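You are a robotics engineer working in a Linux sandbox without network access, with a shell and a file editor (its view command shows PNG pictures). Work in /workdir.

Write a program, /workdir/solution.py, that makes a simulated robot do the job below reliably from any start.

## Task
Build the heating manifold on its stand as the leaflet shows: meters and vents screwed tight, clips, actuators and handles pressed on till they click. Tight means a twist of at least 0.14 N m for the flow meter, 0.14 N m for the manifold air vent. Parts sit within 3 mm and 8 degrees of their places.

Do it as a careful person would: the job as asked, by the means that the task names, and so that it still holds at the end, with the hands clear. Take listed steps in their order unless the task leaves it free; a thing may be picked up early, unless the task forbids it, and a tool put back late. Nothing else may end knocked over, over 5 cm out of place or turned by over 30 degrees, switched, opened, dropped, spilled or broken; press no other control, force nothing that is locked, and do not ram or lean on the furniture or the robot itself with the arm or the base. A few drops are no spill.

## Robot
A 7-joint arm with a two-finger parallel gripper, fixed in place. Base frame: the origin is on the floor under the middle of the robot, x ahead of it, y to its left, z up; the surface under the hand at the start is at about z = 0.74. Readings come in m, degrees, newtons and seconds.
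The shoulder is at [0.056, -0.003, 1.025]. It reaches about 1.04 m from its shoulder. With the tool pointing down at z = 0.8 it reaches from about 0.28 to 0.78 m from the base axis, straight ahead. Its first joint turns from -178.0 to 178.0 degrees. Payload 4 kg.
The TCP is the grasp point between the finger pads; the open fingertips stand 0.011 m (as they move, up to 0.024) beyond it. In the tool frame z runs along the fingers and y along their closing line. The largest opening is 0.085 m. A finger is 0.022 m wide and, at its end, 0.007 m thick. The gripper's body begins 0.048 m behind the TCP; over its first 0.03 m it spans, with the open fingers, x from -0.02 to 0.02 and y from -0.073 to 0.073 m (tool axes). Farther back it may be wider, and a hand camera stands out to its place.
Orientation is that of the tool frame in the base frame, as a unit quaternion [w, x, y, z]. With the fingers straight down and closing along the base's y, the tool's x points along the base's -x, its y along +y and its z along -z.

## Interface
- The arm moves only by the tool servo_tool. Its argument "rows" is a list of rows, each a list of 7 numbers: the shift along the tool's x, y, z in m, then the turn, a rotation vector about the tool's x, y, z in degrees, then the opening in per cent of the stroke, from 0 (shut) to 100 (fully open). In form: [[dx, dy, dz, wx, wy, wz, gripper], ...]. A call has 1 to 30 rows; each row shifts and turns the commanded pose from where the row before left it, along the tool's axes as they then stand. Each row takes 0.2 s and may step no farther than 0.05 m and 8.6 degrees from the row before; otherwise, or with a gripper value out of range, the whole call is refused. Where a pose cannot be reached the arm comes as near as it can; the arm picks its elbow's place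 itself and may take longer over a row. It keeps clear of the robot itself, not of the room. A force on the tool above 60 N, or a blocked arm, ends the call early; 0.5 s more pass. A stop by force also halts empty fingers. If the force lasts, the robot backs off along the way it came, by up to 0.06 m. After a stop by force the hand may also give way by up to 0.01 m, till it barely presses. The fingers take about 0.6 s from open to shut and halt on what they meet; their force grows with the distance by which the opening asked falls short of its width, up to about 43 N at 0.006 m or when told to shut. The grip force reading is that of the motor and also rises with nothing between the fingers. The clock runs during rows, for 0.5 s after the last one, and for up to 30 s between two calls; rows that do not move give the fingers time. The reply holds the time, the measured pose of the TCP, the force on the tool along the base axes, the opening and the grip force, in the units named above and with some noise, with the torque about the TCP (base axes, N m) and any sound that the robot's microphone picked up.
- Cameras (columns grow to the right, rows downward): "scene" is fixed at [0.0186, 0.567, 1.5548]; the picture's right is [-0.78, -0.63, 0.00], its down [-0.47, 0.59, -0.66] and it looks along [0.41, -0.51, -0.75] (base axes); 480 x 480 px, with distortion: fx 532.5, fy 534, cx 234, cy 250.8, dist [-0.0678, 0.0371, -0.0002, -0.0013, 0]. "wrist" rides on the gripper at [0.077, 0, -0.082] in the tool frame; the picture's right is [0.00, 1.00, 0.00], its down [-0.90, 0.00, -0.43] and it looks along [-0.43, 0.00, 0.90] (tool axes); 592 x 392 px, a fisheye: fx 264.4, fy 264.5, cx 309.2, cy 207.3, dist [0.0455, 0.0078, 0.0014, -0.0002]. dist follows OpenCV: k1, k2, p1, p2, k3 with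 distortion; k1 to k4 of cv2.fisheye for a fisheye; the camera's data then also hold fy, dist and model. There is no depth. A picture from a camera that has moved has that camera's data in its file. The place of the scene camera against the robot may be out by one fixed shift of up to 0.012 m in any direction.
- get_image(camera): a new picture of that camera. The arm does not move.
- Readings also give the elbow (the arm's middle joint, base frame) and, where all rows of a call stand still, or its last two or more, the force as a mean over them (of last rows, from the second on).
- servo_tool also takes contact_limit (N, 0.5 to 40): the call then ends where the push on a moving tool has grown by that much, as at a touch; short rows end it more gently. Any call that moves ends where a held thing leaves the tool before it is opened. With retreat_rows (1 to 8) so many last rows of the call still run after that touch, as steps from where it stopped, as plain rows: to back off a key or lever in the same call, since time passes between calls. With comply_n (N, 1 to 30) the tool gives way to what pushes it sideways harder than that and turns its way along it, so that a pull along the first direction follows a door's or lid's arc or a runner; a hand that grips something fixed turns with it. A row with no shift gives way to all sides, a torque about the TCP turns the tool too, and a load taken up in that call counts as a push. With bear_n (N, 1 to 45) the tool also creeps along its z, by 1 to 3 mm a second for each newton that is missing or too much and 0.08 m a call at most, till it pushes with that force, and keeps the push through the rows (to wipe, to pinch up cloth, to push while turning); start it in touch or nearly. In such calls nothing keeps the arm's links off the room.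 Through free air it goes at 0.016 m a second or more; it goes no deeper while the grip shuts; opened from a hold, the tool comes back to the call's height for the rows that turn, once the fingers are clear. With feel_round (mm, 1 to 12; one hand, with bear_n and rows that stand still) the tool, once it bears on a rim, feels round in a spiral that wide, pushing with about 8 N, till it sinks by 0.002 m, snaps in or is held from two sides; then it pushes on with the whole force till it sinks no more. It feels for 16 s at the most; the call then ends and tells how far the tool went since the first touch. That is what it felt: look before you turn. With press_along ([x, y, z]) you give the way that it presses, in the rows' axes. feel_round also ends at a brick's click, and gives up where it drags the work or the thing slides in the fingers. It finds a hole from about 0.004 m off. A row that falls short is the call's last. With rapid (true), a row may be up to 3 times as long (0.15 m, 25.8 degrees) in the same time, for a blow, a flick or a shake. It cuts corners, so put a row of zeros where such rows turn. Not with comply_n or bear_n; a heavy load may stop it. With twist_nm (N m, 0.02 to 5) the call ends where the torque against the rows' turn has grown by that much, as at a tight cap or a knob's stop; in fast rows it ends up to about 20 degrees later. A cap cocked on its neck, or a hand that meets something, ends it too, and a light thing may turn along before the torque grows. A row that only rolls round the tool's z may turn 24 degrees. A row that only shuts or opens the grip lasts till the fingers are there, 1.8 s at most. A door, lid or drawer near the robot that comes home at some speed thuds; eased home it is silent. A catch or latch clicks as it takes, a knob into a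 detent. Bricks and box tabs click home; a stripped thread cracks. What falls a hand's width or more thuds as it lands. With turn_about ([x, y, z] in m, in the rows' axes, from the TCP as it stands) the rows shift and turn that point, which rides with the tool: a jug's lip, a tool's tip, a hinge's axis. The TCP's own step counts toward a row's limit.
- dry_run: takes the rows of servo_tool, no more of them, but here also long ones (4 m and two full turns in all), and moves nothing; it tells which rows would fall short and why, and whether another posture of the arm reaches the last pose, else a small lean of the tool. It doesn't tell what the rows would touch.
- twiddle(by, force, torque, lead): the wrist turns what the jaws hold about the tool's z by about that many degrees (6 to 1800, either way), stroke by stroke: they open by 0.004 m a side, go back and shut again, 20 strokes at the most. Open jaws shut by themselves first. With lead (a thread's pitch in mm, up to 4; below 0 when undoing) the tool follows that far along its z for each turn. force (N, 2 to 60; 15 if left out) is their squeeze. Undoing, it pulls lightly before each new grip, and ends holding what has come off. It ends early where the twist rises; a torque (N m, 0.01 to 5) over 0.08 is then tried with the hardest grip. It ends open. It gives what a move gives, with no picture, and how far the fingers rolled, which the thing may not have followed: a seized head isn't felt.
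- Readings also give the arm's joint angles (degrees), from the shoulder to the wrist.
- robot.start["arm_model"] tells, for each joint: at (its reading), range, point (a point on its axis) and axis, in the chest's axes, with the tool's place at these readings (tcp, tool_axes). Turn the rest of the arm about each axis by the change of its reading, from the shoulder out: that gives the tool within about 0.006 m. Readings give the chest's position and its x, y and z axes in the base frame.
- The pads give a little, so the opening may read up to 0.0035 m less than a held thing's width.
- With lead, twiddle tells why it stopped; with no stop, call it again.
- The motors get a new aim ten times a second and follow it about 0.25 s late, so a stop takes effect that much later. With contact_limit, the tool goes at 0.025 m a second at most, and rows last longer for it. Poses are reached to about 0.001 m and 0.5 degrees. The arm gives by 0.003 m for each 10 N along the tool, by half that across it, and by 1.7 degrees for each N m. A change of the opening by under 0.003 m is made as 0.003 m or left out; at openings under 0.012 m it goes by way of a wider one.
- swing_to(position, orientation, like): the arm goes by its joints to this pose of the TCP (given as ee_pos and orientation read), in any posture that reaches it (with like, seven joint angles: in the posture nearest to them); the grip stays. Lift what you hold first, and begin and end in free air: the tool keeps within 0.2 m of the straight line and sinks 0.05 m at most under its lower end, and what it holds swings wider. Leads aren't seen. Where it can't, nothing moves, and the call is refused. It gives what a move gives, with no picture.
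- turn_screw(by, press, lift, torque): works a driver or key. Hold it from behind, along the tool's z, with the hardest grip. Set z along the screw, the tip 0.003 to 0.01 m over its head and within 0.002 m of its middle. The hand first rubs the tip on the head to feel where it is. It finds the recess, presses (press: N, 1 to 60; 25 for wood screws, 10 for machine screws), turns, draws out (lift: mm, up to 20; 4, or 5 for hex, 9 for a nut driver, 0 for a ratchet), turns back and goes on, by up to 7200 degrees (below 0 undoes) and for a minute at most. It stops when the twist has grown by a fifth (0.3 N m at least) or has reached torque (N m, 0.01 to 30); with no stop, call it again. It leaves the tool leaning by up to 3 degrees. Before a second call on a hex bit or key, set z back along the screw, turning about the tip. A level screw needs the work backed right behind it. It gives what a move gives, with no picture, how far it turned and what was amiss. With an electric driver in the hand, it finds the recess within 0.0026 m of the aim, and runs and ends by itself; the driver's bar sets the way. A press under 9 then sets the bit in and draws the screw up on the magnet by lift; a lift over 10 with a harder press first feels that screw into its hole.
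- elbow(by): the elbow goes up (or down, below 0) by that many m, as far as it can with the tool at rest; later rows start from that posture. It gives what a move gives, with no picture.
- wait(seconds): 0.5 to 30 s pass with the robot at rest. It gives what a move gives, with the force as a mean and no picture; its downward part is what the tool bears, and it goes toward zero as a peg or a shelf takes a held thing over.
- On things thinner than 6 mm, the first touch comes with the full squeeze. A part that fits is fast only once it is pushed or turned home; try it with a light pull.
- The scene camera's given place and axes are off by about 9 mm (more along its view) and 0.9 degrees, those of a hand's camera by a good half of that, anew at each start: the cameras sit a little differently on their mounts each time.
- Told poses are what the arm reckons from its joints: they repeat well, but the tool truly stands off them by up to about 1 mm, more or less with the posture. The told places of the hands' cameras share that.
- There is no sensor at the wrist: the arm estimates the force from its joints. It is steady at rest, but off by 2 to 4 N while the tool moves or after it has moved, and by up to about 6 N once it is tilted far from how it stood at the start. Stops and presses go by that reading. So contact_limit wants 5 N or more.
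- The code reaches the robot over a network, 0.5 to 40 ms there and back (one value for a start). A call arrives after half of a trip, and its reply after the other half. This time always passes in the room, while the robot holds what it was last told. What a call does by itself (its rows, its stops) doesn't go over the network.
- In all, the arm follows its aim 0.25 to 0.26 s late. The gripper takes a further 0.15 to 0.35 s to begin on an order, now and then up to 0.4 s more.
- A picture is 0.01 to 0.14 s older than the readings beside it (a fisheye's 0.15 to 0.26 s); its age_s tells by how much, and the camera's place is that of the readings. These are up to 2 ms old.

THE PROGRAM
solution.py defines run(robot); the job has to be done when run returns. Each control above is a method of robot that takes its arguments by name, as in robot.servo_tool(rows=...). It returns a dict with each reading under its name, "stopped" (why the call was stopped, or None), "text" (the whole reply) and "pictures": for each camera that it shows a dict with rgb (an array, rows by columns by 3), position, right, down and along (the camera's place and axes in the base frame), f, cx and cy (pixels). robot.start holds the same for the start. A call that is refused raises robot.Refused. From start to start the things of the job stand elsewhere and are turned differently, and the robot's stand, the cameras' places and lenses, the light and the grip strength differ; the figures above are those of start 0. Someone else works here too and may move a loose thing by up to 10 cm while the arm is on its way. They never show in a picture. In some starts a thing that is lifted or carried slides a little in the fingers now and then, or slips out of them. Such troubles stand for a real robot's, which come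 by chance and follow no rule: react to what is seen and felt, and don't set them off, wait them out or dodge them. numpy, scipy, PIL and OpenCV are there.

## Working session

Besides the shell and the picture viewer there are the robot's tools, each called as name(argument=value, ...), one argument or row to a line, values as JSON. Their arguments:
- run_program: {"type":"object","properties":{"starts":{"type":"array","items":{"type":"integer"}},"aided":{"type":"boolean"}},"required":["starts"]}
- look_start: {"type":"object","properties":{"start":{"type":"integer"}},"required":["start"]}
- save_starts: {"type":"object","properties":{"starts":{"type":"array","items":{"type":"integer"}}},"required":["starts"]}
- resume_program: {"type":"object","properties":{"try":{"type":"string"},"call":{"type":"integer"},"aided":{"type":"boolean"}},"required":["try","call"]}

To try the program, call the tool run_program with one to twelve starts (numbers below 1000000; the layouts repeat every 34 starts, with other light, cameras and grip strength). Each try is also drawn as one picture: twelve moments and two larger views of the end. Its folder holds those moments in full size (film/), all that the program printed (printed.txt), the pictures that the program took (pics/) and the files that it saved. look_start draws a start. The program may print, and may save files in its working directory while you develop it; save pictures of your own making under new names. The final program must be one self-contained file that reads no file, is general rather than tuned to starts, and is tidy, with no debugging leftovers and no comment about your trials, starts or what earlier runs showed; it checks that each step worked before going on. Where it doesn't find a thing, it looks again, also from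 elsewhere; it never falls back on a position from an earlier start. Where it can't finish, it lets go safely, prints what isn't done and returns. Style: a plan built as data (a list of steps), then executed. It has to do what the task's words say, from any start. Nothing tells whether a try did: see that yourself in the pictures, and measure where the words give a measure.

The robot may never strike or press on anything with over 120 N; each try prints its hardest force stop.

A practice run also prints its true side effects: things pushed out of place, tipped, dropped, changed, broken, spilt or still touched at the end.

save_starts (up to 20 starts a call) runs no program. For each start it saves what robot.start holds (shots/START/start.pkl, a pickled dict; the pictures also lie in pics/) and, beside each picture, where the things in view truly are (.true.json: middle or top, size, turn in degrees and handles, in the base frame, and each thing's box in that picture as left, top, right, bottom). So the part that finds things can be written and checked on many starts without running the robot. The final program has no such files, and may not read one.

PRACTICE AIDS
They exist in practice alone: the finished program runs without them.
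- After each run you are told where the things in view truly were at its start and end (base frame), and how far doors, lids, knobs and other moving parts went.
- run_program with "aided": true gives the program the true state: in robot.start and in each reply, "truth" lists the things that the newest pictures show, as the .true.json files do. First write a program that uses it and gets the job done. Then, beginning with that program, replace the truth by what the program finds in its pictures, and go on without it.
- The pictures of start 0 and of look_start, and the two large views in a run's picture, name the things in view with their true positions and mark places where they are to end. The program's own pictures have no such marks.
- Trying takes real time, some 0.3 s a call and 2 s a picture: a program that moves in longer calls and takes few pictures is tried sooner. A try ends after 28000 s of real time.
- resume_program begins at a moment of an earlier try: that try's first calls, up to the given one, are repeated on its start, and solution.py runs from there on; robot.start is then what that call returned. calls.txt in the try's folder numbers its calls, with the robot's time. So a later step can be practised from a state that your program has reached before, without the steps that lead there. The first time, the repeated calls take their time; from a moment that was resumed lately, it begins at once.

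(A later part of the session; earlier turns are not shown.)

```bash
cd /workdir; cat src/e_plan.py; cat src/b_parts.py
```

```text
# ---------------------------------------------------------------- choosing grasps and places

MOST_LEAN = 58
PLAY = 6 * MM
ATTITUDES = np.array([turn(Z, way) @ turn(Y, lean) @ turn(Z, roll - way) @ DOWN for lean in (0, 18, 36)
                      for way in range(0, 360, 45 if lean else 360) for roll in range(0, 360, 30)])


@dataclass
class Grasp:
    """The tool's pose in the part's frame, the part's width there, and how the hand gets to it where the part lies."""
    G: np.ndarray
    width: float
    cost: float
    opening: float = 0.0
    joints: np.ndarray = None


@dataclass
class Move:
    """A grasp, and the pose to which the part is taken with it."""
    grasp: Grasp
    T: np.ndarray
    joints: np.ndarray
    cost: float


@functools.lru_cache(None)
def grasp_table(kind):
    """All grasps that the part's own shape allows: tool poses, widths, costs and a number shared by those much alike."""
    rows, room = [], 0 if kind in SMALL_PARTS else 2.2
    for rank, (axis, point, width) in enumerate(kind.grips):
        side = X if axis is Z else np.cross(axis, -Z)
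        fingers, links = finger_shapes(round(width + 3 + 2 * room))
        skin, tip = kind.shape.skin(4), fingertip(width * MM) / MM
        for pitch, roll in itertools.product(range(0, 360, 5), (0, 180)):
            attitude = at(*point) @ pose(axes=np.c_[side, axis, np.cross(side, axis)]) @ turn(Y, pitch) @ turn(Z, roll)
            for depth, offset in itertools.product((3, 5, 8, 12), (0, -3, 3, -6, 6)):
                G = attitude @ at(offset, 0, depth - tip)
                inside = apply(inverse(G), skin)
                if inside[:, 2].min() > -0.04 and fingers.outside(inside).min() > room * MM and links.outside(inside).min() > 0:
                    cost = 0.15 * rank + 3 / min(depth, 11 - abs(offset)) + 0.03 * abs(offset) - 0.01 * depth
                    rows.append((G, width * MM, cost, hash((pitch, roll, width, pitch == 0 and point[2] - depth)) % 10 ** 12))
    G, width, cost, attitude = (np.array(column) for column in zip(*rows))
    n = max(kind.spins // 2, 1)
    return ((spins_of(kind, np.eye(4))[:n, None] @ G).reshape(-1, 4, 4), np.tile(width, n), np.tile(cost, n),
            (attitude * n + np.arange(n)[:, None]).ravel().astype(int))


def lean_of(axes):
    """The angle between the tool's z and straight down, for an array of poses."""
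    return np.degrees(np.arccos(-axes[..., 2, 2].clip(-1, 1)))


def grasps(thing, terrain, rest=np.eye(4), lean=MOST_LEAN, most=16):
    """The best ways to pick a thing up that let the hand lean by lean at most once the thing is turned to a rest."""
    G, width, cost, attitude = grasp_table(thing.kind)
    k = np.nonzero(-G[:, :3, 2] @ rest[2, :3] > np.cos(np.radians(lean + 1)))[0]
    floor = apply(rest, thing.kind.shape.corners)[:, 2].min() + 1.3 * MM
    for w in set(width):
        k = k[(width[k] != w) | (lowest_of_hand(rest @ G[k], w) > floor)]
    tools, after = thing.T @ G[k], rest @ G[k]
    cost = cost[k] + (lean_of(tools) / 80) ** 2 + (lean_of(after) / 80) ** 2 + 2 * np.abs(tools[:, 2, 1]) + 2 * np.abs(after[:, 2, 1])
    order = np.argsort(cost)
    order = order[(lean_of(tools[order]) < MOST_LEAN) & (np.abs(tools[order, 2, 1]) < 0.55)]
    found = {}
    for batch in np.array_split(order, len(order) // 800 + 1):
        for w, play in itertools.product(set(width[k[batch]]), (PLAY, PLAY * 0.6)):
            some = np.array([i for i in batch[width[k[batch]] == w] if attitude[k[i]] not in found], int)
            strain, joints = terrain.strain(tools[some], w, w + 2 * play)
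            for j in np.argsort(strain + cost[some])[:np.isfinite(strain).sum()]:
                i = some[j]
                found.setdefault(attitude[k[i]], Grasp(G[k[i]], w, cost[i] + strain[j] + (play < PLAY), w + 2 * play, joints[j]))
        if len(found) >= 2 * most:
            break
    return sorted(found.values(), key=lambda grasp: grasp.cost)[:most]


def moves(picks, goals, costs, terrain):
    """The ways to take the part to one of the goal poses with one of the grasps, the best first."""
    found = []
    for grasp in picks:
        tools = goals @ grasp.G
        k = np.nonzero((lean_of(tools) < MOST_LEAN) & (np.abs(tools[:, 2, 1]) < 0.55))[0]
        strain, joints = terrain.strain(tools[k], grasp.width, grasp.width + PLAY * 1.4)
        total = grasp.cost + strain + costs[k] + np.abs(joints - grasp.joints).sum(1) / 600
        found += [Move(grasp, goals[k[i]], joints[i], total[i]) for i in np.nonzero(np.isfinite(total))[0]]
    return sorted(found, key=lambda move: move.cost)


def spins_of(kind, T):
    return np.array([T @ turn(Z, 360 * k / kind.spins) for k in range(kind.spins)])


def levelled(kind, T):
    """The same pose of a round part, but named so that its x is level; a ring's z points up."""
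    if kind is RING and T[2, 2] < -0.5:
        T = T @ pose(kind.shape.centre) @ UPSIDE_DOWN @ pose(-kind.shape.centre)
    return T @ turn(Z, -heading((T[2, 1], T[2, 0]))) if kind.spins > 2 and abs(T[2, 2]) < 0.8 else T


def free_spots(stand, terrain):
    """Bare places on the bench, beside the stand and in easy reach, and how unhandy each is."""
    grid = np.array(list(itertools.product(np.arange(-0.48, 0.49, 0.04), np.arange(-0.16, 0.17, 0.04), [0])))
    spots = apply(stand, grid[np.abs(grid[:, 0]) > 0.22])
    reach = np.linalg.norm((spots - SHOULDER)[:, :2], axis=1)
    cost = (np.abs(reach - 0.52) / 0.14) ** 2 + (terrain.under(spots, 60) > BENCH + MM)
    good = (terrain.under(spots, 44) < BENCH + MM) & (reach < 0.7)
    return spots[good], cost[good]


def move_to_seat(thing, seat, terrain):
    picks = grasps(thing, terrain, lean=0, most=40) if thing.kind.stands else grasps(thing, terrain)
    goals = spins_of(thing.kind, seat)
    return next(iter(moves(picks, goals, np.zeros(len(goals)), terrain)), None)


def move_to_bench(thing, picks, rest, stand, terrain, will_do=lambda thing: True):
    """The best move with one of the grasps to a free spot, in a rest, from which the thing will do."""
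    spots, costs = free_spots(stand, terrain)
    costs = costs + 2 * np.linalg.norm(spots - thing.centre, axis=1)
    yaws, tried = range(0, 360, 30), []
    for batch in np.array_split(np.argsort(costs), len(spots) // 12 + 1) if picks else ():
        goals = np.array([thing.kind.resting(rest, spot, yaw) for spot in spots[batch] for yaw in yaws]).reshape(-1, 4, 4)
        for move in moves(picks, goals, np.repeat(costs[batch], len(yaws)), terrain):
            if terrain.gap(move.T[None], thing.kind.shape.skin(10), 14)[0] < -2 * MM:
                continue
            if not any(np.abs(move.T[:3, :3] - T[:3, :3]).max() < 0.1 and np.abs(move.T - T)[:3, 3].max() < 0.07 for T in tried):
                if will_do(Thing(thing.kind, move.T)):
                    return move
                tried.append(move.T)
                if len(tried) > 30:
                    return None
    return None


def move_aside(thing, stand, later, picks=None, terrain=None):
    """A move to a spot that is free in a later terrain, with given grasps or with those that the present one allows."""
    moves_by_rest = (move_to_bench(thing, picks or grasps(thing, terrain, rest), rest, stand, later) for rest in thing.kind.rests)
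    return next(filter(None, moves_by_rest), None)


def move_toward_seat(thing, seat, stand, terrain):
    """A move that leaves the thing where one move fewer takes it to its seat: stood upright, or laid more handily."""
    def move(what, rest, will_do):
        return move_to_bench(what, grasps(what, terrain, rest), rest, stand, terrain, will_do)

    first, *others = thing.kind.rests
    if thing.kind.stands and not move(thing, first, bool):
        return next(filter(None, (move(thing, rest, lambda there: move(there, first, bool)) for rest in others)), None)
    return move(thing, first, lambda there: move_to_seat(there, seat, terrain))


def pushes(thing, way, terrain, whole):
    """The cost, the tool's first pose and the joint angles of the best pushes of a thing along a way with the shut fingertips."""
    points, ahead = apply(thing.T, thing.kind.shape.skin(4)), unit(way)
    to, aside = points - thing.centre, np.cross(ahead, Z)
    tips = ATTITUDES @ shift(z=-fingertip(0))
    tips[:, 2, 3] += points[:, 2].min() + 3 * MM - lowest_of_hand(tips, 0)
    for gap, off in itertools.product((0.013, 0.019, 0.026, 0.034), (0, -0.008, 0.008)):
        rear = thing.centre + aside * off + ahead * (to @ ahead)[np.abs(to @ aside - off) < 0.011].min()
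        tools = shift(*(rear - ahead * gap)[:2]) @ tips
        cost, joints = whole.strain(tools, 0, 0)
        k = np.nonzero(np.isfinite(cost))[0]
        for share in (0.35, 0.7, 1):
            cost[k] += terrain.strain(pose((way + ahead * (gap - 6 * MM)) * share) @ tools[k], 0, 0)[0] / 3
        cost += lean_of(tools) / 30 + np.abs(tools[:, :3, 0] @ ahead) + 50 * gap + 150 * abs(off)
        yield cost.min(), tools[cost.argmin()], joints[cost.argmin()]


def way_to_push(thing, stand, terrain, whole):
    """How to push a thing to where it can be picked up: the tool's first pose, its joint angles, and the way.

    If there is no free way, it may glance off a low edge."""
    points = apply(thing.T, thing.kind.shape.skin(4))
    core = points - unit((points - thing.centre) * (1, 1, 0)) * 2.5 * MM
    front = min(-0.22, apply(inverse(stand), thing.centre)[1] - MM)
    for edge, length in itertools.product((2.5 * MM, 12.5 * MM), (0.02, 0.04, 0.07, 0.1)) if thing.on_bench else ():
        found = []
        for direction in range(0, 360, 30):
            way = apply(turn(Z, direction), stand[:3, 0] * length)
            path = np.array([pose(way * share) for share in np.linspace(0.1, 1, 10)])
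            there = Thing(thing.kind, path[-1] @ thing.T)
            x, y, _ = apply(inverse(stand), there.centre)
            if abs(x) < 0.58 and front < y < 0.36 and terrain.gap(path, core, 0).min() > -edge:
                picks = grasps(there, terrain, there.T, most=4)
                if len(picks) == 4:
                    cost, tool, joints = min(pushes(thing, way, terrain, whole), key=lambda push: push[0])
                    found += [(cost + picks[-1].cost, tool, joints, way)] if np.isfinite(cost) else []
        if found:
            return min(found, key=lambda push: push[0])[1:]
    return None


# ---------------------------------------------------------------- the things of the job (mm, z up when fitted)

SADDLE_X, BAR_Y, BAR_Z = 88, {"red": 45, "blue": -45}, {"red": 122, "blue": 67}
PORTS_X, VENT_X, STEM_X, PORT_Z = (-50, 0, 50), 128, -132, 28


def stand_shape():
    solids = [box("wood", 124.4, 84.4, (0, 10))]
    for x in (-SADDLE_X, SADDLE_X):
        solids.append(box("steel", (x - 14.7, x + 14.7), 79.5, (10, 12)))
        for colour, y in BAR_Y.items():
            seat = BAR_Z[colour] - 16
            solids.append(box("steel", (x - 7.7, x + 7.7), (y - 26, y + 26), (10, seat)))
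            solids.append(box(colour, (x - 7.9, x + 7.9), (y - 26.2, y + 26.2), (seat - 18.8, seat - 8.5)))
            solids += [box("vague", (x - 8, x + 8), (y + k * 15.5, y + k * 22), (seat, seat + 24)) for k in (1, -1)]
    return Shape(solids)


def bar_shape(colour):
    solids = [box("steel", (-100, 101), 15.6, 15.6), box(colour, 70, 15.8, (-6.3, 3.7)), box("brass", (101, 145), 14.2, 14.2),
              rod("brass", 31, -149, -112, axis="x"), rod("brass", 17.8, 0, 23, (STEM_X, 0)),
              box("brass", (STEM_X - 4, STEM_X + 4), 2.7, (23, 33))]
    solids += [rod("brass", 32, x, x + 11, axis="x", sides=6, spin=30) for x in (-159, -111)]
    solids += [box(colour, (x - 1.2, x + 1.2), 19.6, (-18, 18.9)) for x in (-98, -78, 78, 98)]
    solids += [outlet for x in PORTS_X for outlet in (rod("brass", 23, -26, -15, (x, 0), sides=6), rod("brass", 20.5, -40, -26, (x, 0)))]
    for x in PORTS_X + (VENT_X,):
        if colour == "red" or x == VENT_X:
            solids += [rod("brass", 24.3, 0, PORT_Z, (x, 0)), rod("hole", 12.5, 20, PORT_Z + 0.05, (x, 0))]
        else:
            solids += [rod("brass", 31.5, 0, 19.7, (x, 0)), rod("grey", 23.4, 0, PORT_Z, (x, 0))]
    return Shape(solids)


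def cradle_shape():
    blocks = [box("wood", (k * 81.3, k * 95), 24.4, (0, 30.5)) for k in (1, -1)]
    lugs = [box("wood", (k * 81.3, k * 95), (j * 18, j * 24.4), (0, 38)) for k in (1, -1) for j in (1, -1)]
    return Shape([box("wood", 99, 24.4, (0, 5.5))] + blocks + lugs)


def holder_shape(holes):
    return Shape([box("wood", holes[-1] + 25.8, 14.1, (0, 16))] + [rod("hole", 13.7, 1, 16.05, (x, 0)) for x in holes])


def leaflet_shape():
    return Shape([Solid("paper", [(0, 0), (2, 0), (147, 267), (145, 267)], -210, 210, "x")])


def clip_shape():
    bridge = [(-25.5, 28.3), (25.5, 28.3), (25.5, 33), (22.5, 36), (-22.5, 36), (-25.5, 33)]
    legs = [[(k * 25.5, 0), (k * 25.5, 28.3), (k * 21.5, 28.3), (k * 21.5, 5), (k * 24.5, 0)] for k in (1, -1)]
    pad = Solid("black", [(-6, 26), (6, 26), (8, 28.3), (-8, 28.3)], -21.5, 21.5, "x")
    return Shape([pad] + [Solid("black", side, -8, 8, "y") for side in [bridge] + legs])


def handle_shape(colour):
    wings = [[(k * 9, 3), (k * 14, 3), (k * 25, 12), (k * 25, 21), (k * 13, 21), (k * 9, 16)] for k in (1, -1)]
    return Shape([box(colour, 9, 7.6, (0, 16))] + [Solid(colour, wing, -3, 3, "y") for wing in wings])


def meter_shape():
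    return Shape([rod("brass", 11.2, 0, 12), rod("brass", 23.8, 12, 24, sides=6), rod("white", 14.4, 24, 62),
                  rod("white", 14.4, 62, 64, taper=0.7), rod("red", 14.6, 40, 45)])


def ring_shape():
    return Shape([rod("red", 24.7, 0, 13.7), rod("vague", 17, -0.05, 13.75)])


def vent_shape():
    return Shape([rod("brass", 11.3, 0, 12), rod("brass", 22, 12, 18), rod("brass", 24.5, 18, 20, taper=1.16),
                  rod("brass", 28.4, 20, 49), rod("brass", 28.4, 49, 51.5, taper=0.82), rod("black", 9, 51.5, 58)])


def actuator_shape():
    return Shape([rod("grey", 40, 0, 11.5, sides=32), rod("white", 40.1, 11.5, 47, sides=32),
                  rod("white", 40.1, 47, 50, sides=32, taper=0.85), rod("blue", 15, 49, 50.1), rod("vague", 25, -0.05, 1)])


UPRIGHT, LYING, UPSIDE_DOWN = np.eye(4), turn(X, 90), turn(X, 180)


@dataclass(eq=False)
class Kind:
    name: str
    shape: Shape
    colours: tuple = ()                 # the materials by which it catches the eye
    plain: float = 1                    # how plainly it shows in a clear picture
    count: int = 1
    spins: int = 1                      # in how many turns about its z it is the same
    rests: tuple = (UPRIGHT,)           # the ways in which it lies on a level top; it is put down in the first
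    grips: tuple = ()                   # closing axis, grip point (mm) and width (mm), the surest first

    @property
    def stands(self):
        return self.rests[0] is UPRIGHT

    def resting(self, rest, place, yaw=0.0):
        """Its pose with its middle over a place on a level top."""
        corners = apply(rest, self.shape.corners)
        return pose(place) @ turn(Z, yaw) @ pose(-np.r_[apply(rest, self.shape.centre)[:2], corners[:, 2].min()]) @ rest


def across(width, heights, axis=X):
    return tuple((axis, (0, 0, z), width) for z in heights)


BENCH_TOP = Shape([box("bench", 640, (-270, 415), 20)])
STAND = Kind("stand", stand_shape(), ("wood",), 0.5)
LEAFLET = Kind("leaflet", leaflet_shape(), ("paper",), 0.4)
LEAFLET_ROOM = Kind("leaflet", Shape([Solid("vague", [(-6, 0), (220, 0), (165, 275), (143, 275)], -215, 215, "x")]))
CRADLE = Kind("cradle", cradle_shape(), ("wood",), 0.4, 2, 2)
HOLES = (-60, 0, 60), (-30, 30)
HOLDERS = [Kind("holder", holder_shape(holes), ("wood",), 2.4, 1, 2) for holes in HOLES]
BARS = {colour: Kind(name, bar_shape(colour), (colour, "brass"), plain, 1, 1, (UPRIGHT, LYING, turn(X, -90)),
                     tuple((Y, (x - 12, 0, 2), 32) for x in (0, -8, 8, -16, 16, -26, 26)) + across(68, [-6], Z) + across(24, ports))
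        for colour, name, plain, ports in (("blue", "return bar", 0.45, [27, 28.5]), ("red", "flow bar", 0.8, [23, 24.5]))}
BAR_ENDS = Shape([solid for solid in BARS["red"].shape.solids if abs(solid.centre[0]) > 0.1])
HANDLES = {colour: Kind(colour + " handle", handle_shape(colour), (colour,), 1.6, 1, 2,
                        (UPRIGHT, LYING, UPSIDE_DOWN, turn(X, 132.6)), across(50, [16]) + across(15.5, [9], Y)) for colour in BARS}
CLIP = Kind("saddle clip", clip_shape(), ("black",), 1.0, 4, 2, (UPRIGHT, LYING, UPSIDE_DOWN, turn(Y, 90)),
            across(51, [27, 21]) + across(16, [31, 34.5], Y) + across(10, [31], Z))
METER = Kind("flow meter", meter_shape(), ("brass", "white"), 0.65, 3, 24, (turn(X, 97), turn(X, 84), UPRIGHT),
             across(14.4, [40, 46, 52]) + across(64, [32], Z) + across(26, [18]))
RING = Kind("lock ring", ring_shape(), ("red",), 2.5, 3, 24, (UPRIGHT, LYING), across(25, [7]) + across(14, [7], Z) + across(25, [11.5]))
VENT = Kind("air vent", vent_shape(), ("brass",), 1.1, 2, 24, (LYING, UPRIGHT),
            across(28.4, [36, 42, 30]) + across(58, [29], Z))
ACTUATOR = Kind("actuator", actuator_shape(), ("white",), 1.0, 3, 24, (UPRIGHT, LYING, UPSIDE_DOWN),
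                across(40, [30, 37, 23]) + across(50, [25], Z))
SOCKETS = {(part, holder): [at(x, 0, 4) for x in holes] for part, holder, holes in zip((METER, VENT), HOLDERS, HOLES)}
FITTINGS = [HOLDERS[0], CRADLE, HOLDERS[1]]
SMALL_PARTS = [ACTUATOR, VENT, METER, *HANDLES.values(), RING, CLIP]


@dataclass(eq=False)
class Thing:
    kind: Kind
    T: np.ndarray
    sure: float = 1
    seen: float = 1
    loose: bool = True
    tries: int = 0                      # how often it has been tried since it was last moved

    @property
    def body(self):
        return self.kind.shape, self.T

    @property
    def centre(self):
        return apply(self.T, self.kind.shape.centre)

    @property
    def on_bench(self):
        return self.centre[2] < BENCH + 0.055
```

```bash
cd /workdir; cat src/g_scene.py
```

```text
# ---------------------------------------------------------------- keeping track of the bench

SIGHT = unit((-0.2, 0, 1))
UNSURVEYED = Shape([box("vague", (0, 1200), 1000, (0, 130))]), shift(z=BENCH)
BEYOND_BENCH = Shape([box("vague", 750, (390, 500), (0, 900))] + [box("vague", (x, 1.1 * x), (-200, 500), (0, 900)) for x in (-700, 700)])


def grid_on(T, x, y):
    return apply(T, np.stack(np.meshgrid(np.arange(*x, 0.004), np.arange(*y, 0.004), [0], indexing="ij"), -1)[:, :, 0])


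def viewpoints(place, distance, terrain, joints, earlier, rolls):
    """Tool poses and joint angles for a clear look at a place, unlike the earlier views (also in roll), the best first."""
    tools = pose(place) @ ATTITUDES @ pose(-SIGHT * distance - CAMERA[:3, 3])
    q, cost = postures(tools)
    cost = cost + np.abs(q - joints).sum(-1) / 250
    q, cost = q[np.arange(len(q)), cost.argmin(1)], cost.min(1)
    back = -tools[:, :3, :3] @ SIGHT
    line = place + Z * 0.01 + back[:, None] * np.linspace(0.04, distance, 40)[:, None]
    cost += 6 * (1 - back[:, 2]) + sum(2 * (line[..., 2] < terrain.under(line, margin)).any(1) for margin in (2, 14))
    for view in earlier:
        to = view.eye - place
        cost += 4 * np.exp((back @ unit(to) - 1) / 0.1) * (np.linalg.norm(to) < distance * 1.4)
        cost += rolls * np.exp((tools[:, :3, 0] @ view.tool[:3, 0] - 1) / 0.4)
    k = np.argsort(cost)[:np.isfinite(cost).sum()]
    fingers, body = hand_points(0, 0)
    if len(k):
        k = k[(terrain.gap(tools[k], np.vstack([fingers[::12], body[::5]]), 24) > 0.025) & terrain.arm_clear(q[k])]
    return zip(tools[k[:3]], q[k[:3]])


class Scene:
    """What lies where, as far as the hand's camera has shown."""

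    def __init__(self, arm):
        self.arm, self.mount, self.stand = arm, CAMERA, None
        self.things, self.unknown, self.terrains = [], [UNSURVEYED], {}
        self.mishaps = []                   # tool poses at which something went wrong
        self.misses, self.phantoms = [], []
        self.enough = {}                    # how sure a find must be, for kinds that have been hard to find

    def all(self, kind):
        return [thing for thing in self.things if thing.kind is kind]

    def missing(self):
        return [kind for kind in (*BARS.values(), *FITTINGS, *SMALL_PARTS) if len(self.all(kind)) < kind.count]

    def bodies(self, *without):
        return [thing.body for thing in self.things if thing not in without]

    def terrain(self, *without):
        bodies = self.bodies(*without) + self.unknown
        key = tuple((shape, T.tobytes()) for shape, T in bodies)
        if key not in self.terrains:
            self.terrains = {**dict(list(self.terrains.items())[-2:]), key: Terrain(bodies, self.mishaps)}
        return self.terrains[key]

    def forget(self, thing):
        self.things = [other for other in self.things if other is not thing]

    def missed(self, thing):
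        """The fingers have closed on nothing. The second time at one place, what shows there is taken for a phantom."""
        if any(overlap(thing, other) for other in self.misses):
            self.forget(thing)
            self.phantoms.append(thing)
        self.misses.append(Thing(thing.kind, thing.T))

    def view(self):
        self.arm.read(self.arm.robot.wait(seconds=0.5))
        picture = self.arm.robot.get_image(camera="wrist")["pictures"]["wrist"]
        return View(picture, self.arm.tool[:3, 3], self.arm.width, self.mount)

    def study(self, view):
        return Study(view, self.bodies(), self.stand and self.stand.T)

    def look_at(self, place, distance, earlier=(), rolls=0):
        """Take the empty hand to where it sees a place well. Returns a list of one view, or of none."""
        if self.arm.opening:
            self.arm.jaws(0)
        terrain = self.terrain()
        for farther in (1, 1.25, 1.55):
            for tool, joints in viewpoints(place, distance * farther, terrain, self.arm.joints, earlier, rolls):
                with contextlib.suppress(Setback):
                    self.arm.travel(terrain, tool, joints)
                    return [self.view()]
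        return []

    def look_round(self, place, distance, count, earlier=(), rolls=0):
        views = []
        for _ in range(count):
            views += self.look_at(place, distance, [*earlier, *views], rolls)
        return views

    def find_stand(self):
        """Sweep the bench for the stand. Returns the views taken."""
        views, grid = [], grid_on(shift(z=BENCH), (0.1, 0.76), (-0.66, 0.66))
        for reach, azimuths in ((0.46, (0, -24, -48, 24, 48)), (0.58, (72, 36, 0, -36, -72)), (0.4, (-84, -12, 12, 84))):
            for azimuth in azimuths:
                views += self.look_at(apply(turn(Z, azimuth), (reach, 0, BENCH)) + SHOULDER * X, 0.37)
            studies = [Study(view, []) for view in views]
            found = find(STAND, 3, studies, grid, Terrain([]), [])
            log('STAND', [round(f.sure, 2) for f in found])  # DBG
            for thing in [thing for thing in found if thing.sure > GONE and np.linalg.norm((thing.centre - SHOULDER)[:2]) < 0.75][:2]:
                if close := self.prove_stand(thing, studies):
                    return views + close
        raise Setback("the stand is not found")

    def prove_stand(self, found, studies):
        """Learn from close views of the stand how the camera sits on the hand. Returns them, or none if it is not the stand."""
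        T = found.T if found.T[:3, 1] @ (found.centre - SHOULDER) > 0 else found.T @ turn(Z, 180)
        self.stand = Thing(STAND, T, loose=False)
        self.things = [self.stand, Thing(LEAFLET_ROOM, T @ at(10, 180), loose=False)]
        near = [study.view for study in clearest(studies, STAND.shape, self.stand.centre, 3)]
        self.mount, _ = calibrate([self.stand], near, self.mount)
        close = self.look_round(self.stand.centre, 0.25, 6, rolls=3)
        self.mount, support = calibrate([self.stand], near + close, self.mount)
        log('CALIB', round(support, 2), np.round((self.mount - CAMERA)[:3, 3] / MM, 1), np.round(self.stand.T[:3, 3] / MM, 1), round(heading(self.stand.T[:3, 0]), 2))  # DBG
        if support < 0.3:
            self.mount, self.stand, self.things, close = CAMERA, None, [], []
        for study in studies:
            study.view.set_mount(self.mount)
        return close

    def bench_grid(self):
        return grid_on(self.stand.T, (-0.62, 0.62), (-0.28, 0.34))

    def over_bench(self, thing):
        x, y, _ = apply(inverse(self.stand.T), thing.centre)
        return abs(x) < 0.66 and -0.29 < y < 0.4

    def sweep(self):
        """Views of the whole bench."""
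        views = []
        for y, xs in ((-0.17, (-0.44, -0.22, 0, 0.22, 0.44)), (0.12, (0.44, 0.22, 0, -0.22, -0.44))):
            for x in xs:
                views += self.look_at(apply(self.stand.T, (x, y, 0)), 0.31)
        return views

    def survey(self):
        """Find the stand, the leaflet and all that lies about."""
        studies, (room,) = [self.study(view) for view in self.find_stand() + self.sweep()], self.all(LEAFLET_ROOM)
        found = find(LEAFLET, 1, studies, self.bench_grid(), Terrain([]), self.bodies(room))
        log('LEAF', [(round(f.sure, 2), np.round((inverse(self.stand.T) @ f.T)[:2, 3] / MM)) for f in found])  # DBG
        if found and found[0].sure > SURE:
            room.T = found[0].T
        self.take_stock(studies, self.bench_grid(), 3)

    def find_missing(self, studies, grid):
        """Add the things that are found. Returns what calls for a closer look."""
        doubts = []
        for kind in self.missing():
            count = kind.count - len(self.all(kind))
            beneath = [thing.body for thing in self.things if kind.grips and (
                thing.kind in (STAND, *FITTINGS) or not thing.loose and grid[0, 0, 2] > BENCH + 0.03)]
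            sockets = [thing.T @ place for thing in self.things for place in SOCKETS.get((kind, thing.kind), ())]
            found = find(kind, count, studies, grid, Terrain(beneath), self.bodies(), sockets)
            taken = self.phantoms + [thing for thing in self.things if thing.kind is kind or thing.kind.grips and thing.loose]
            found = [thing for thing in found if self.over_bench(thing) and not any(overlap(thing, other) for other in taken)]
            good = [thing for thing in found[:count] if thing.sure > self.enough.get(kind, SURE)]
            self.things += good
            doubts += [thing for thing in good if thing.sure < PLAIN and kind.grips]
            doubts += [thing for thing in found[len(good):count + 1] if thing.sure > (0.08 if len(good) < count else SURE)]
            log('  FIND', kind.name, count, [(round(f.sure, 2), *np.int32(np.round(f.centre / MM)).tolist()) for f in found[:count + 1]])  # DBG
        return doubts

    def take_stock(self, studies, grid, rounds):
        """Find what is missing, with closer looks at what is in doubt."""
        for left in range(rounds, 0, -1):
            doubts = self.find_missing(studies, grid)
            self.unknown = [(BEYOND_BENCH, self.stand.T)]
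            if not doubts or left == 1:
                return
            for thing in sorted(doubts, key=lambda thing: heading(thing.centre - SHOULDER)):
                distance = 0.17 + thing.kind.shape.radius
                studies = studies + [self.study(view) for view in self.look_at(thing.centre, distance, [s.view for s in studies])]
            for thing in doubts:
                self.forget(thing)

    def rejudged(self, thing, studies, afresh=False):
        """The thing as the studies show it. With afresh, a pose that they leave in doubt is also searched for anew."""
        bodies = self.bodies(thing)
        studies = [study.expecting(bodies) for study in studies]
        now = either_way(thing.kind, thing.T, studies, bodies)
        if afresh and GONE < now.sure < (1 if thing.kind in SMALL_PARTS else PLAIN) and thing.on_bench:
            ground = Terrain([other.body for other in self.things if other.kind in (STAND, *FITTINGS)])
            T = search(thing.kind, np.r_[thing.centre[:2], BENCH], studies, ground)
            return max(now, either_way(thing.kind, T, studies, bodies), key=lambda found: found.sure - 0.1 * (found is not now))
        return now

    def recheck(self, studies, place, wanted=None):
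        """Refit the loose things round a place, and forget those that are gone. Returns whether all are still there."""
        count = len(self.things)
        near = [thing for thing in self.things if thing.loose and np.linalg.norm(thing.centre - place) < 0.13 + thing.kind.shape.radius]
        for thing in sorted(near, key=lambda thing: -thing.kind.shape.radius):
            now = self.rejudged(thing, studies, thing is wanted)
            keep('recheck', thing.kind.name, now.T, now.sure, now.seen, thing is wanted, self.mount)  # DBG
            log('  recheck', thing.kind.name, '*' * (thing is wanted), round(now.sure, 2), round(now.seen, 2), np.round((now.centre - thing.centre) / MM, 1))  # DBG
            if now.sure < 0.75 * self.enough.get(thing.kind, SURE) if thing is wanted else now.sure < GONE and now.seen > 0.7 * len(studies):
                self.forget(thing)
            elif thing is wanted or now.sure > PLAIN and now.seen > 1.4:
                thing.T = now.T
        return len(self.things) == count

    def examine(self, place, wanted=None, size=0.03):
        """Look at a place from two sides, and bring the knowledge of it up to date."""
        studies = [self.study(view) for view in self.look_round(place, 0.16 + size, 2)]
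        complete = self.recheck(studies, place, wanted)
        grid = grid_on(shift(*place[:2], BENCH), (-0.2, 0.2), (-0.2, 0.2))
        self.take_stock(studies, grid, 1 if complete and wanted else 3)

    def search_bench(self):
        """Look over the whole bench anew for what is missing or has been moved."""
        studies = [self.study(view) for view in self.sweep()]
        for thing in [thing for thing in self.things if thing.loose]:
            if self.rejudged(thing, studies).sure < SURE:
                self.forget(thing)
        self.take_stock(studies, self.bench_grid(), 3)

    def search_manifold(self, kind, seats):
        """Look for a part that may have fallen onto one of its seats, onto the stand's board or onto a bar."""
        views, count = [], len(self.all(kind))
        for x in (-0.08, 0.08):
            views += self.look_round(apply(self.stand.T, (x, 0, 0.05)), 0.24, 3, views)
        studies = [self.study(view) for view in views]
        seated = max((self.rejudged(seat, studies) for seat in seats if seat.kind is kind), key=lambda thing: thing.sure, default=None)
        log('  seated?', kind.name, seated and round(seated.sure, 2))  # DBG
        if seated and seated.sure > SURE and not any(overlap(seated, thing) for thing in self.phantoms + self.all(kind)):
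            self.things.append(seated)
        bars = [thing for thing in self.things if thing.kind in BARS.values() and not thing.loose]
        for grid in [grid_on(self.stand.T, (-0.3, 0.3), (-0.28, 0.25))] + [
                grid_on(bar.T @ at(z=20), (-0.18, 0.17), (-0.04, 0.04)) for bar in bars]:
            if len(self.all(kind)) == count:
                self.take_stock(studies, grid, 3)

    def search_for(self, kind, place, seats):
        """Look for a part that has fallen at a place, in ever wider rounds."""
        count = len(self.all(kind))
        searches = [lambda: self.examine(place, size=0.1), lambda: self.search_manifold(kind, seats), self.search_bench]
        for i in (1, 0, 2) if np.linalg.norm((place - self.stand.centre)[:2]) < 0.2 else (0, 2, 1):
            if len(self.all(kind)) == count:
                searches[i]()
        log('  searched', kind.name, [np.round(apply(inverse(self.stand.T), t.centre) / MM).tolist() + [round(angle(t.T[:3, 2], Z))] for t in self.all(kind)[count:]])  # DBG

    def measure_manifold(self):
        """Fit the stand, the bars and the camera's place on the hand together, on close views from all round. Returns these."""
        parts, views = [thing for thing in self.things if not thing.loose and thing.kind in (STAND, *BARS.values())], []
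        for x in (-0.09, 0.09):
            views += self.look_round(apply(self.stand.T, (x, 0, 0.11)), 0.18, 3, views, rolls=3)
        before = [thing.T for thing in parts]  # DBG
        self.mount, support = calibrate(parts, views, self.mount)
        log('CALIB', round(support, 2), np.round((self.mount - CAMERA)[:3, 3] / MM, 1), [(np.round((inverse(b) @ t.T)[:3, 3] / MM, 1), round(heading((inverse(b) @ t.T)[:3, 0]), 2)) for b, t in zip(before, parts)])  # DBG
        return views

    def refitted(self, base, view, load):
        """The pose of what a load is about to be set on, as it shows from the hand's present posture."""
        bodies = self.bodies(base) + [(load.thing.kind.shape, view.tool @ load.H)]
        T, support = fit(*base.body, [view], (0.5, 0.5, 0, 0, 0, 0.1), hiding(bodies), (5, 3))
        log('  refit', base.kind.name, round(support, 2), np.round((T - base.T)[:3, 3] / MM, 1), round(heading((inverse(base.T) @ T)[:3, 0]), 2))  # DBG
        return T if support > 0.25 else base.T
```

```bash
cd /workdir; cat src/d_arm.py
```

```text
# ---------------------------------------------------------------- the arm's postures

SHOULDER, UPPER_ARM, FOREARM, WRIST_TO_TCP = np.array([0.06, 0, 1.0248]), 0.4208, 0.3144, 0.3095
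JOINT_LOW, JOINT_HIGH = np.array([[-175, -126, -175, 6, -175, -117, -175], [175, 126, 175, 145, 175, 117, 175]])
FLANGE = np.diag([-1.0, -1, 1])
MAST = np.array([-0.11, 0.14])
DOWN = turn(X, 180)


def spun(axis, radians):
    K, a = np.cross(np.eye(3), axis), np.asarray(radians)[..., None, None]
    return np.eye(3) + np.sin(a) * K + (1 - np.cos(a)) * (K @ K)


def tool_and_forearm(joints):
    """Tool poses, and points along the forearm, for an array of joint angles."""
    q = np.radians(joints).T
    upper = spun(Z, q[0]) @ spun(Y, q[1])
    fore = upper @ spun(Z, -q[2]) @ spun(Y, q[3])
    hand = fore @ spun(Z, -q[4]) @ spun(Y, q[5]) @ spun(Z, -q[6]) @ FLANGE
    forearm = (SHOULDER + UPPER_ARM * upper[:, :, 2])[:, None] + np.linspace(0, FOREARM, 8)[:, None] * fore[:, None, :, 2]
    T = np.tile(np.eye(4), (len(joints), 1, 1))
    T[:, :3, :3], T[:, :3, 3] = hand, forearm[:, -1] + WRIST_TO_TCP * hand[:, :, 2]
    return T, forearm


def clear_of_mast(forearm):
    return np.linalg.norm(forearm[..., :2] - MAST, axis=-1).min(-1) > 0.172


def postures(tools):
    """Joint angles that reach each tool pose, one set per place of the elbow, and how awkward each is (inf: no)."""
    swivel, shoulder, wrist = np.array(list(itertools.product(range(-45, 46, 15), (1, -1), (1, -1)))).T
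    to = (tools[:, :3, 3] - WRIST_TO_TCP * tools[:, :3, 2] - SHOULDER)[:, None]
    d, u = np.linalg.norm(to, axis=-1), unit(to)
    up = unit(Z - u * u[..., 2:])
    lift = np.arccos(((UPPER_ARM ** 2 + d * d - FOREARM ** 2) / (2 * UPPER_ARM * d)).clip(-1, 1))[..., None]
    s = np.radians(swivel)[:, None]
    e = u * np.cos(lift) + np.sin(lift) * (up * np.cos(s) + np.cross(u, up) * np.sin(s))
    q1, q2 = np.arctan2(shoulder * e[..., 1], shoulder * e[..., 0]), shoulder * np.arccos(e[..., 2].clip(-1, 1))
    upper = spun(Z, q1) @ spun(Y, q2)
    f = np.einsum("nkji,nkj->nki", upper, to - e * UPPER_ARM)
    q3 = -np.arctan2(f[..., 1], f[..., 0])
    q4 = np.arccos(((d * d - UPPER_ARM ** 2 - FOREARM ** 2) / (2 * UPPER_ARM * FOREARM)).clip(-1, 1)) + 0 * q3
    M = (upper @ spun(Z, -q3) @ spun(Y, q4)).swapaxes(-1, -2) @ (tools[:, None, :3, :3] @ FLANGE)
    q5, q6 = -np.arctan2(wrist * M[..., 1, 2], wrist * M[..., 0, 2]), wrist * np.arccos(M[..., 2, 2].clip(-1, 1))
    q = np.degrees(np.stack([q1, q2, q3, q4, q5, q6, -np.arctan2(wrist * M[..., 2, 1], -wrist * M[..., 2, 0])], -1))
    room = np.minimum(q - JOINT_LOW, JOINT_HIGH - q).min(-1)
    cost = np.abs(swivel) / 45 + np.abs(q[..., 2]) / 120 + (np.abs(q[..., 4]) / 130) ** 2 + 2 * ramp(-room, -22, -4) ** 2
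    forearm = SHOULDER + np.linspace(e * UPPER_ARM, to, 5, axis=-2)
    return q, np.where((room > 4) & (e[..., 0] > -0.15) & clear_of_mast(forearm), cost, np.inf)


def plumb_postures(tools, rise):
    """The best posture at each tool pose that also serves for a straight move up by rise, and its awkwardness."""
    (q, low), (above, high) = postures(tools), postures(shift(z=rise) @ tools)
    cost = np.where(np.abs(above - q).max(-1) < 60, np.maximum(low, high), np.inf)
    best = np.arange(len(tools)), cost.argmin(1)
    return q[best], cost[best]


def nearest_posture(tool, joints):
    q, cost = (a[0] for a in postures(tool[None]))
    cost = cost + np.abs(q - joints).sum(1) / 40
    return q[cost.argmin()] if np.isfinite(cost.min()) else None


# ---------------------------------------------------------------- the hand and what is in its way

STROKE = 0.085
HOVER = 0.05                            # how far over a thing the fingers open and shut


def fingertip(width):
    """How far the fingertips stand beyond the TCP."""
    return float(np.interp(width, [0, 0.021, 0.042, 0.06, 0.085], [0.024, 0.0235, 0.0215, 0.018, 0.011]))


@functools.lru_cache(None)
def finger_shapes(width_mm):
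    """The fingers and the links behind them."""
    h, tip, wide = width_mm / 2, fingertip(width_mm * MM) / MM, 61 + 12 * width_mm / 85
    finger = [(h, tip), (h + 7, tip), (h + 13.5, tip - 12), (h + 13.5, tip - 42), (h, tip - 42)]
    link = [(h + 2, tip - 39), (h + 16, tip - 39), (h + 32, tip - 48), (wide, -62), (wide, -85), (4, -85), (4, -55)]
    link = cv2.convexHull(np.float32(link))[:, 0]
    return [Shape([Solid("vague", np.array(side) * (k, 1), -half, half, "x") for k in (1, -1)])
            for side, half in ((finger, 11), (link, 19.5))]


@functools.lru_cache(None)
def hand_in_view(width_mm):
    """All that the hand may hide from its camera."""
    h, tip = width_mm / 2, fingertip(width_mm * MM) / MM
    pads = [box("vague", 13, (k * (h - 1), k * (h + 13)), (tip - 45, tip + 1)) for k in (1, -1)]
    return [*finger_shapes(width_mm), Shape(pads + [box("vague", 21, 44, (-90, -44))])]


HAND_BODY = Shape([box("vague", 21, 42, (-100, -48)), rod("vague", 80, -140, -85, sides=12),
                   rod("vague", 96, -350, -140, sides=12), box("vague", (-55, -30), 19, (-122, -82)),
                   box("vague", (30, 100), 16, (-116, -80)), box("vague", (35, 82), 48, (-167, -138))])


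@functools.lru_cache(None)
def hand_points(narrow_mm, wide_mm):
    """Points on the fingers and on the rest of the hand, as it opens from one width to the other."""
    (fingers, links), (open_fingers, open_links) = finger_shapes(narrow_mm), finger_shapes(wide_mm)
    return (np.vstack([fingers.skin(4), open_fingers.skin(4)]),
            np.vstack([links.skin(12), open_links.skin(6), HAND_BODY.skin(14)]))


def lowest_of_hand(tools, width):
    """For each tool pose, the height of the hand's lowest point."""
    corners = np.vstack([shape.corners for shape in (*finger_shapes(round(width / MM)), HAND_BODY)])
    return (tools[:, 2, :3] @ corners.T).min(1) + tools[:, 2, 3]


class Terrain:
    """The height of the highest thing over each spot of the bench, and the tool poses at which something went wrong."""
    CELL, CORNER, SIZE = 0.002, np.array([-0.2, -1.1]), (750, 1100)

    def __init__(self, bodies, mishaps=()):
        self.heights, self.swollen, self.mishaps = np.full(self.SIZE, BENCH, np.float32), {}, mishaps
        for shape, T in bodies:
            for solid in shape.solids:
                cells = self.cells(apply(T, solid.corners))
                (i0, j0), (i1, j1) = np.min(cells, 1), np.max(cells, 1) + 1
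                xy = np.stack(np.mgrid[i0:i1, j0:j1], -1) * self.CELL + self.CORNER
                n = solid.normals @ T[:3, :3].T
                z = (solid.offsets + n @ T[:3, 3] + 0.5 * MM - xy @ n[:, :2].T) / np.where(abs(n[:, 2]) < 1e-6, 1e-6, n[:, 2])
                upper = n[:, 2] > -1e-6
                top = z[..., upper].min(-1)
                patch = self.heights[i0:i1, j0:j1]
                np.maximum(patch, np.where(top >= z[..., ~upper].max(-1), top, 0), out=patch)

    def cells(self, points):
        return tuple(((points[..., k] - self.CORNER[k]) / self.CELL + 0.5).astype(int).clip(0, self.SIZE[k] - 1) for k in (0, 1))

    def under(self, points, margin_mm=0):
        """The greatest height within a margin of each point."""
        if margin_mm not in self.swollen:
            n = int(margin_mm * MM / self.CELL) * 2 + 1
            tenths = np.int16(self.heights / (0.1 * MM) + 0.5)
            self.swollen[margin_mm] = cv2.dilate(tenths, cv2.getStructuringElement(cv2.MORPH_ELLIPSE, (n, n)))
        return self.swollen[margin_mm][self.cells(points)] * np.float32(0.1 * MM)

    def gap(self, tools, points, margin_mm):
        """For each tool pose, how far points that ride with it stay above all things within a margin."""
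        placed = points.astype(np.float32) @ np.float32(tools[:, :3, :3]).swapaxes(1, 2) + np.float32(tools[:, None, :3, 3])
        return (placed[..., 2] - self.under(placed, margin_mm)).min(1)

    def arm_clear(self, joints):
        forearm = tool_and_forearm(joints)[1]
        return ((forearm[..., 2] - self.under(forearm, 60)).min(1) > 0.06) & clear_of_mast(forearm)

    def strain(self, tools, narrow, wide, rise=0.06):
        """How tight and awkward it is to lower the hand to each pose (inf: it can't be done), and its joint angles."""
        fingers, body = hand_points(round(narrow / MM), round(wide / MM))
        cost, joints = np.full(len(tools), np.inf), np.zeros((len(tools), 7))
        k = np.arange(len(tools))
        for points, margin, least in ((fingers[::25], 2, 1.2), (body[::25], 2, 3), (fingers, 2, 1.2), (body, 2, 3)):
            k = k[self.gap(tools[k], points, margin) > least * MM]
        between = np.array(list(itertools.product((-0.011, 0, 0.011), np.linspace(-wide / 2, wide / 2, 15), [fingertip(0)])))
        k = k[self.gap(shift(z=HOVER) @ tools[k], between, 4) > 3 * MM]
        if len(k):
            joints[k], cost[k] = plumb_postures(tools[k], rise)
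            k = k[np.isfinite(cost[k])]
        if len(k):
            cost[k] += np.where(self.arm_clear(joints[k]), 0, np.inf)
            high, round_about = tools[k].copy(), self.under(tools[k, :3, 3], 60)
            high[:, 2, 3] = np.maximum(high[:, 2, 3], np.maximum(BENCH + 0.18, round_about + 0.07))
            cost[k] += np.where(round_about > BENCH + 0.08, 4, 2) * np.isinf(postures(high)[1].min(1))
            for points, margin, least, weight in ((body[::3], 4, 4, 2), (body[::3], 8, 7, 1.5), (body[::3], 14, 14, 0.5),
                                                  (fingers, 4, 1, 1.5), (fingers, 8, 1, 0.5)):
                cost[k] += weight * (self.gap(tools[k], points, margin) < least * MM)
        for tool in self.mishaps:
            cost += (np.abs(tools - tool)[:, :2] * (1, 1, 1, 12) < 0.35).all((1, 2))
        return cost, joints


# ---------------------------------------------------------------- moving

NO_LOAD = np.zeros((0, 3))


class Setback(Exception):
    """Something did not go as planned; the step is tried anew from what the cameras then show."""


TROUBLES = Setback, ValueError, IndexError, cv2.error       # also a sum that does not work out is a setback


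class Arm:
    def __init__(self, robot):
        self.robot, self.heard, self.popped, self.load = robot, "", False, NO_LOAD
        self.read(robot.start)
        self.aim, self.bound_for, self.opening = self.tool, self.tool, self.width

    def read(self, reply):
        w, x, y, z = reply["orientation"]
        self.tool = pose(reply["ee_pos"], Rotation.from_quat([x, y, z, w]).as_matrix())
        self.joints, self.force = np.array(reply["joint angles"]), np.array(reply["contact_force"])
        self.width, self.squeeze = reply["gripper_width"], reply["gripper_force"]
        sounds = "".join(line for line in reply["text"].split("\n") if line.startswith("heard"))
        self.heard, self.popped = self.heard + sounds, self.popped or "pop" in sounds
        return reply

    def order(self, control, **arguments):
        try:
            return self.read(control(**arguments))
        except self.robot.Refused as refusal:
            raise Setback(str(refusal)) from None

    def rows(self, steps, **options):
        grip = float(np.clip(self.opening / STROKE * 100, 0, 100))
        return self.order(self.robot.servo_tool, rows=[[*map(float, step), grip] for step in steps], **options)

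    def hold(self, count=2, **options):
        return self.rows([np.zeros(6)] * count, **options)

    def jaws(self, opening):
        self.opening = opening
        self.hold(2)

    def move(self, goal, step=0.03, **options):
        """Straight to a pose. Returns why it was stopped, or None."""
        way = goal[:3, 3] - self.aim[:3, 3]
        spin = Rotation.from_matrix(self.aim[:3, :3].T @ goal[:3, :3]).as_rotvec()
        n = int(np.clip(max(np.linalg.norm(way) / step, np.degrees(np.linalg.norm(spin)) / 6) + 1, 1, 29))
        axes = self.aim[:3, :3] @ Rotation.from_rotvec(np.outer(np.arange(n), spin / n)).as_matrix()
        steps = [np.r_[way / n @ R, np.degrees(spin / n)] for R in axes]
        stopped = self.rows(steps + [np.zeros(6)], **options)["stopped"]
        astray = np.linalg.norm(self.tool[:3, 3] - goal[:3, 3]) > 3 * MM
        self.aim = self.tool if stopped or astray else goal
        if "left the tool" in (stopped or ""):
            raise Setback(stopped)
        return stopped

    def rise(self, height, step=0.015):
        goal = shift(z=height) @ self.tool
        self.move(shift(z=height) @ self.aim, step)
        if goal[2, 3] - self.tool[2, 3] > 4 * MM:
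            self.move(goal, step)

    def settle(self, goal):
        """To a nearby pose in free air, as exactly as the joints' steps allow."""
        self.move(goal, 0.01)
        for _ in range(5):
            miss = goal[:3, 3] - self.tool[:3, 3]
            if np.linalg.norm(miss[:2]) < 0.35 * MM and abs(miss[2]) < MM:
                return
            if np.linalg.norm(miss) > 4 * MM:
                raise Setback("the hand does not get to its place")
            self.move(pose(0.7 * miss) @ self.aim)

    def lower(self, depth, force=7):
        """Straight down till it touches, by depth at the most. Returns whether it touched."""
        return bool(self.move(shift(z=-depth) @ self.aim, 0.003, contact_limit=force))

    def swing(self, goal, joints, splits=2):
        """By the joints to a pose; a long way, or one that is refused, is taken in halves."""
        if np.abs(joints - self.joints).max() < 170:
            x, y, z, w = Rotation.from_matrix(goal[:3, :3]).as_quat()
            with contextlib.suppress(self.robot.Refused):
                reply = self.read(self.robot.swing_to(position=goal[:3, 3].tolist(), orientation=[w, x, y, z], like=joints.tolist()))
                self.aim = self.tool if reply["stopped"] else goal
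                if reply["stopped"]:
                    raise Setback(reply["stopped"])
                return
        if not splits:
            raise Setback("the arm can't swing there")
        middle = (self.joints + joints) / 2
        self.swing(tool_and_forearm(middle[None])[0][0], middle, splits - 1)
        self.swing(goal, joints, splits - 1)

    def swing_clear(self, terrain, start, end, snug):
        """Whether the joints may go straight from start to end; snug (0 to 2) allows less room near both ends."""
        joints = np.linspace(start, end, int(np.abs(end - start).max() / (1 if snug else 2.5)) + 3)
        tools = tool_and_forearm(joints)[0]
        p = tools[:, :3, 3]
        chord = unit(p[-1] - p[0])
        if p[:, 2].min() < min(p[0, 2], p[-1, 2]) - 0.04 or np.linalg.norm(np.cross(p - p[0], chord), axis=1).max() > 0.17:
            return False
        fingers, body = hand_points(round(self.width / MM), round(self.width / MM))
        points = np.vstack([fingers[::12], body[::5], self.load])
        away = np.minimum(np.linalg.norm(p - p[0], axis=1), np.linalg.norm(p - p[-1], axis=1))
        level = np.minimum(snug, (away < 0.07) * 1 + (away < 0.04))
        return terrain.arm_clear(joints)[level < 2].all() and all((terrain.gap(tools[level == i], points, margin) > least * MM).all()
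                                                                  for i, (margin, least) in enumerate(((24, 18), (8, 10), (2, 3))))

    def way(self, terrain, start, end, snug, splits=2):
        """The postures by which the joints may go from start to end, or none; split where the tool would dip or swing wide."""
        if self.swing_clear(terrain, start, end, snug):
            return [end]
        middle = (start + end) / 2
        first, tool, last = tool_and_forearm(np.array([start, middle, end]))[0]
        bulge = (tool - (first + last) / 2)[:3, 3]
        if snug == 2 and splits and bulge[2] > -0.005 and np.linalg.norm(bulge) > 0.15:
            stop = middle
        else:
            stop = nearest_posture(shift(z=0.01 - bulge[2]) @ tool, middle) if splits and bulge[2] < -0.005 else None
        if stop is None or np.abs(stop - middle).max() > 40:
            return []
        there = self.way(terrain, start, stop, snug, splits - 1)
        onward = there and self.way(terrain, stop, end, snug, splits - 1)
        return onward and there + onward

    def ladder(self, terrain, tool, joints):
        """Costs, poses and postures at which a swing may begin or end: over a pose, or aslant where the reach ends."""
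        rungs, inward = [(0, tool, joints)], unit((SHOULDER - tool[:3, 3]) * (1, 1, 0))
        for way in (Z, Z + inward, Z - inward):
            last = joints
            for height in np.arange(1, 8 if way is Z else 5) * 0.04:
                q = nearest_posture(pose(way * height) @ tool, last)
                if q is None or np.abs(q - last).max() > 50 or way is not Z and not self.swing_clear(terrain, last, q, 1):
                    break
                rungs.append((height * np.linalg.norm(way), pose(way * height) @ tool, last := q))
            if len(rungs) > 5:
                break
        return rungs

    def beyond(self, rungs):
        """Postures higher than a ladder goes, with the tool turned outward so that the wrist need not bend so far."""
        _, top, joints = max(rungs, key=lambda rung: rung[1][2, 3])
        for lift, tilt in ((0.06, 12), (0.12, 24)) if top[2, 3] < BENCH + 0.25 else ():
            tool = pose(top[:3, 3] + Z * lift) @ turn(np.cross(top[:3, 3] - SHOULDER, Z), tilt) @ pose(axes=top[:3, :3])
            if (q := nearest_posture(tool, joints)) is not None:
                yield q

    def route(self, terrain, goal, joints):
        """The lowest free way to a pose: where to rise to, the postures to swing through, and where that ends."""
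        starts, ends = self.ladder(terrain, self.tool, self.joints), self.ladder(terrain, goal, joints)
        here, there = (heading(T[:3, 3] - WRIST_TO_TCP * T[:3, 2] - SHOULDER) for T in (self.tool, goal))
        stops = [np.array([here + s * (there - here), *posture, self.joints[6] + s * (joints[6] - self.joints[6])])
                 for posture in ((25, 0, 95, 0, 60), (35, 0, 65, 0, 80), (12, 0, 85, 0, 83)) for s in (0.5, 1, 0)]
        stops += [*self.beyond(starts), *self.beyond(ends)]
        for snug in range(3):
            for (_, up, start), (_, down, end) in sorted(itertools.product(starts, ends), key=lambda pair: (
                    pair[0][0] + pair[1][0] + 2 * max(pair[0][1][2, 3], pair[1][1][2, 3]))):
                if way := self.way(terrain, start, end, snug):
                    return up, way, down
            out = [(cost, up, way) for q in stops for cost, up, start in starts if (way := self.way(terrain, start, q, snug))]
            back = [(cost, down, [q] + way) for q in stops for cost, down, end in ends if (way := self.way(terrain, q, end, snug))]
            for (_, up, first), (_, down, last) in sorted(itertools.product(out, back), key=lambda pair: (
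                    pair[0][0] + pair[1][0] + np.abs(pair[0][2][-1] - pair[1][2][0]).sum() / 200)):
                if self.swing_clear(terrain, first[-1], last[0], snug):
                    return up, first + last[first[-1] is last[0]:], down
        keep('noway', terrain.heights.astype(np.float16), self.tool, self.joints, self.width, self.load, goal, joints)  # DBG
        raise Setback("no free way for the arm")

    def travel(self, terrain, goal, joints):
        """Up as far as needed, across by the joints, and down."""
        self.bound_for, joints = goal, nearest_posture(goal, joints)
        if joints is None:
            raise Setback("a place is out of reach")
        for _ in range(5):
            up, way, down = self.route(terrain, goal, joints)
            if up is self.tool:
                break
            self.move(pose((up - self.tool)[:3, 3]) @ self.aim, 0.025)
        else:
            raise Setback("the hand does not get high enough")
        for q in way[:-1]:
            self.swing(tool_and_forearm(q[None])[0][0], q)
        self.swing(down, way[-1])
        if down is not goal and (stopped := self.move(goal, 0.02)):
            raise Setback(stopped)
```

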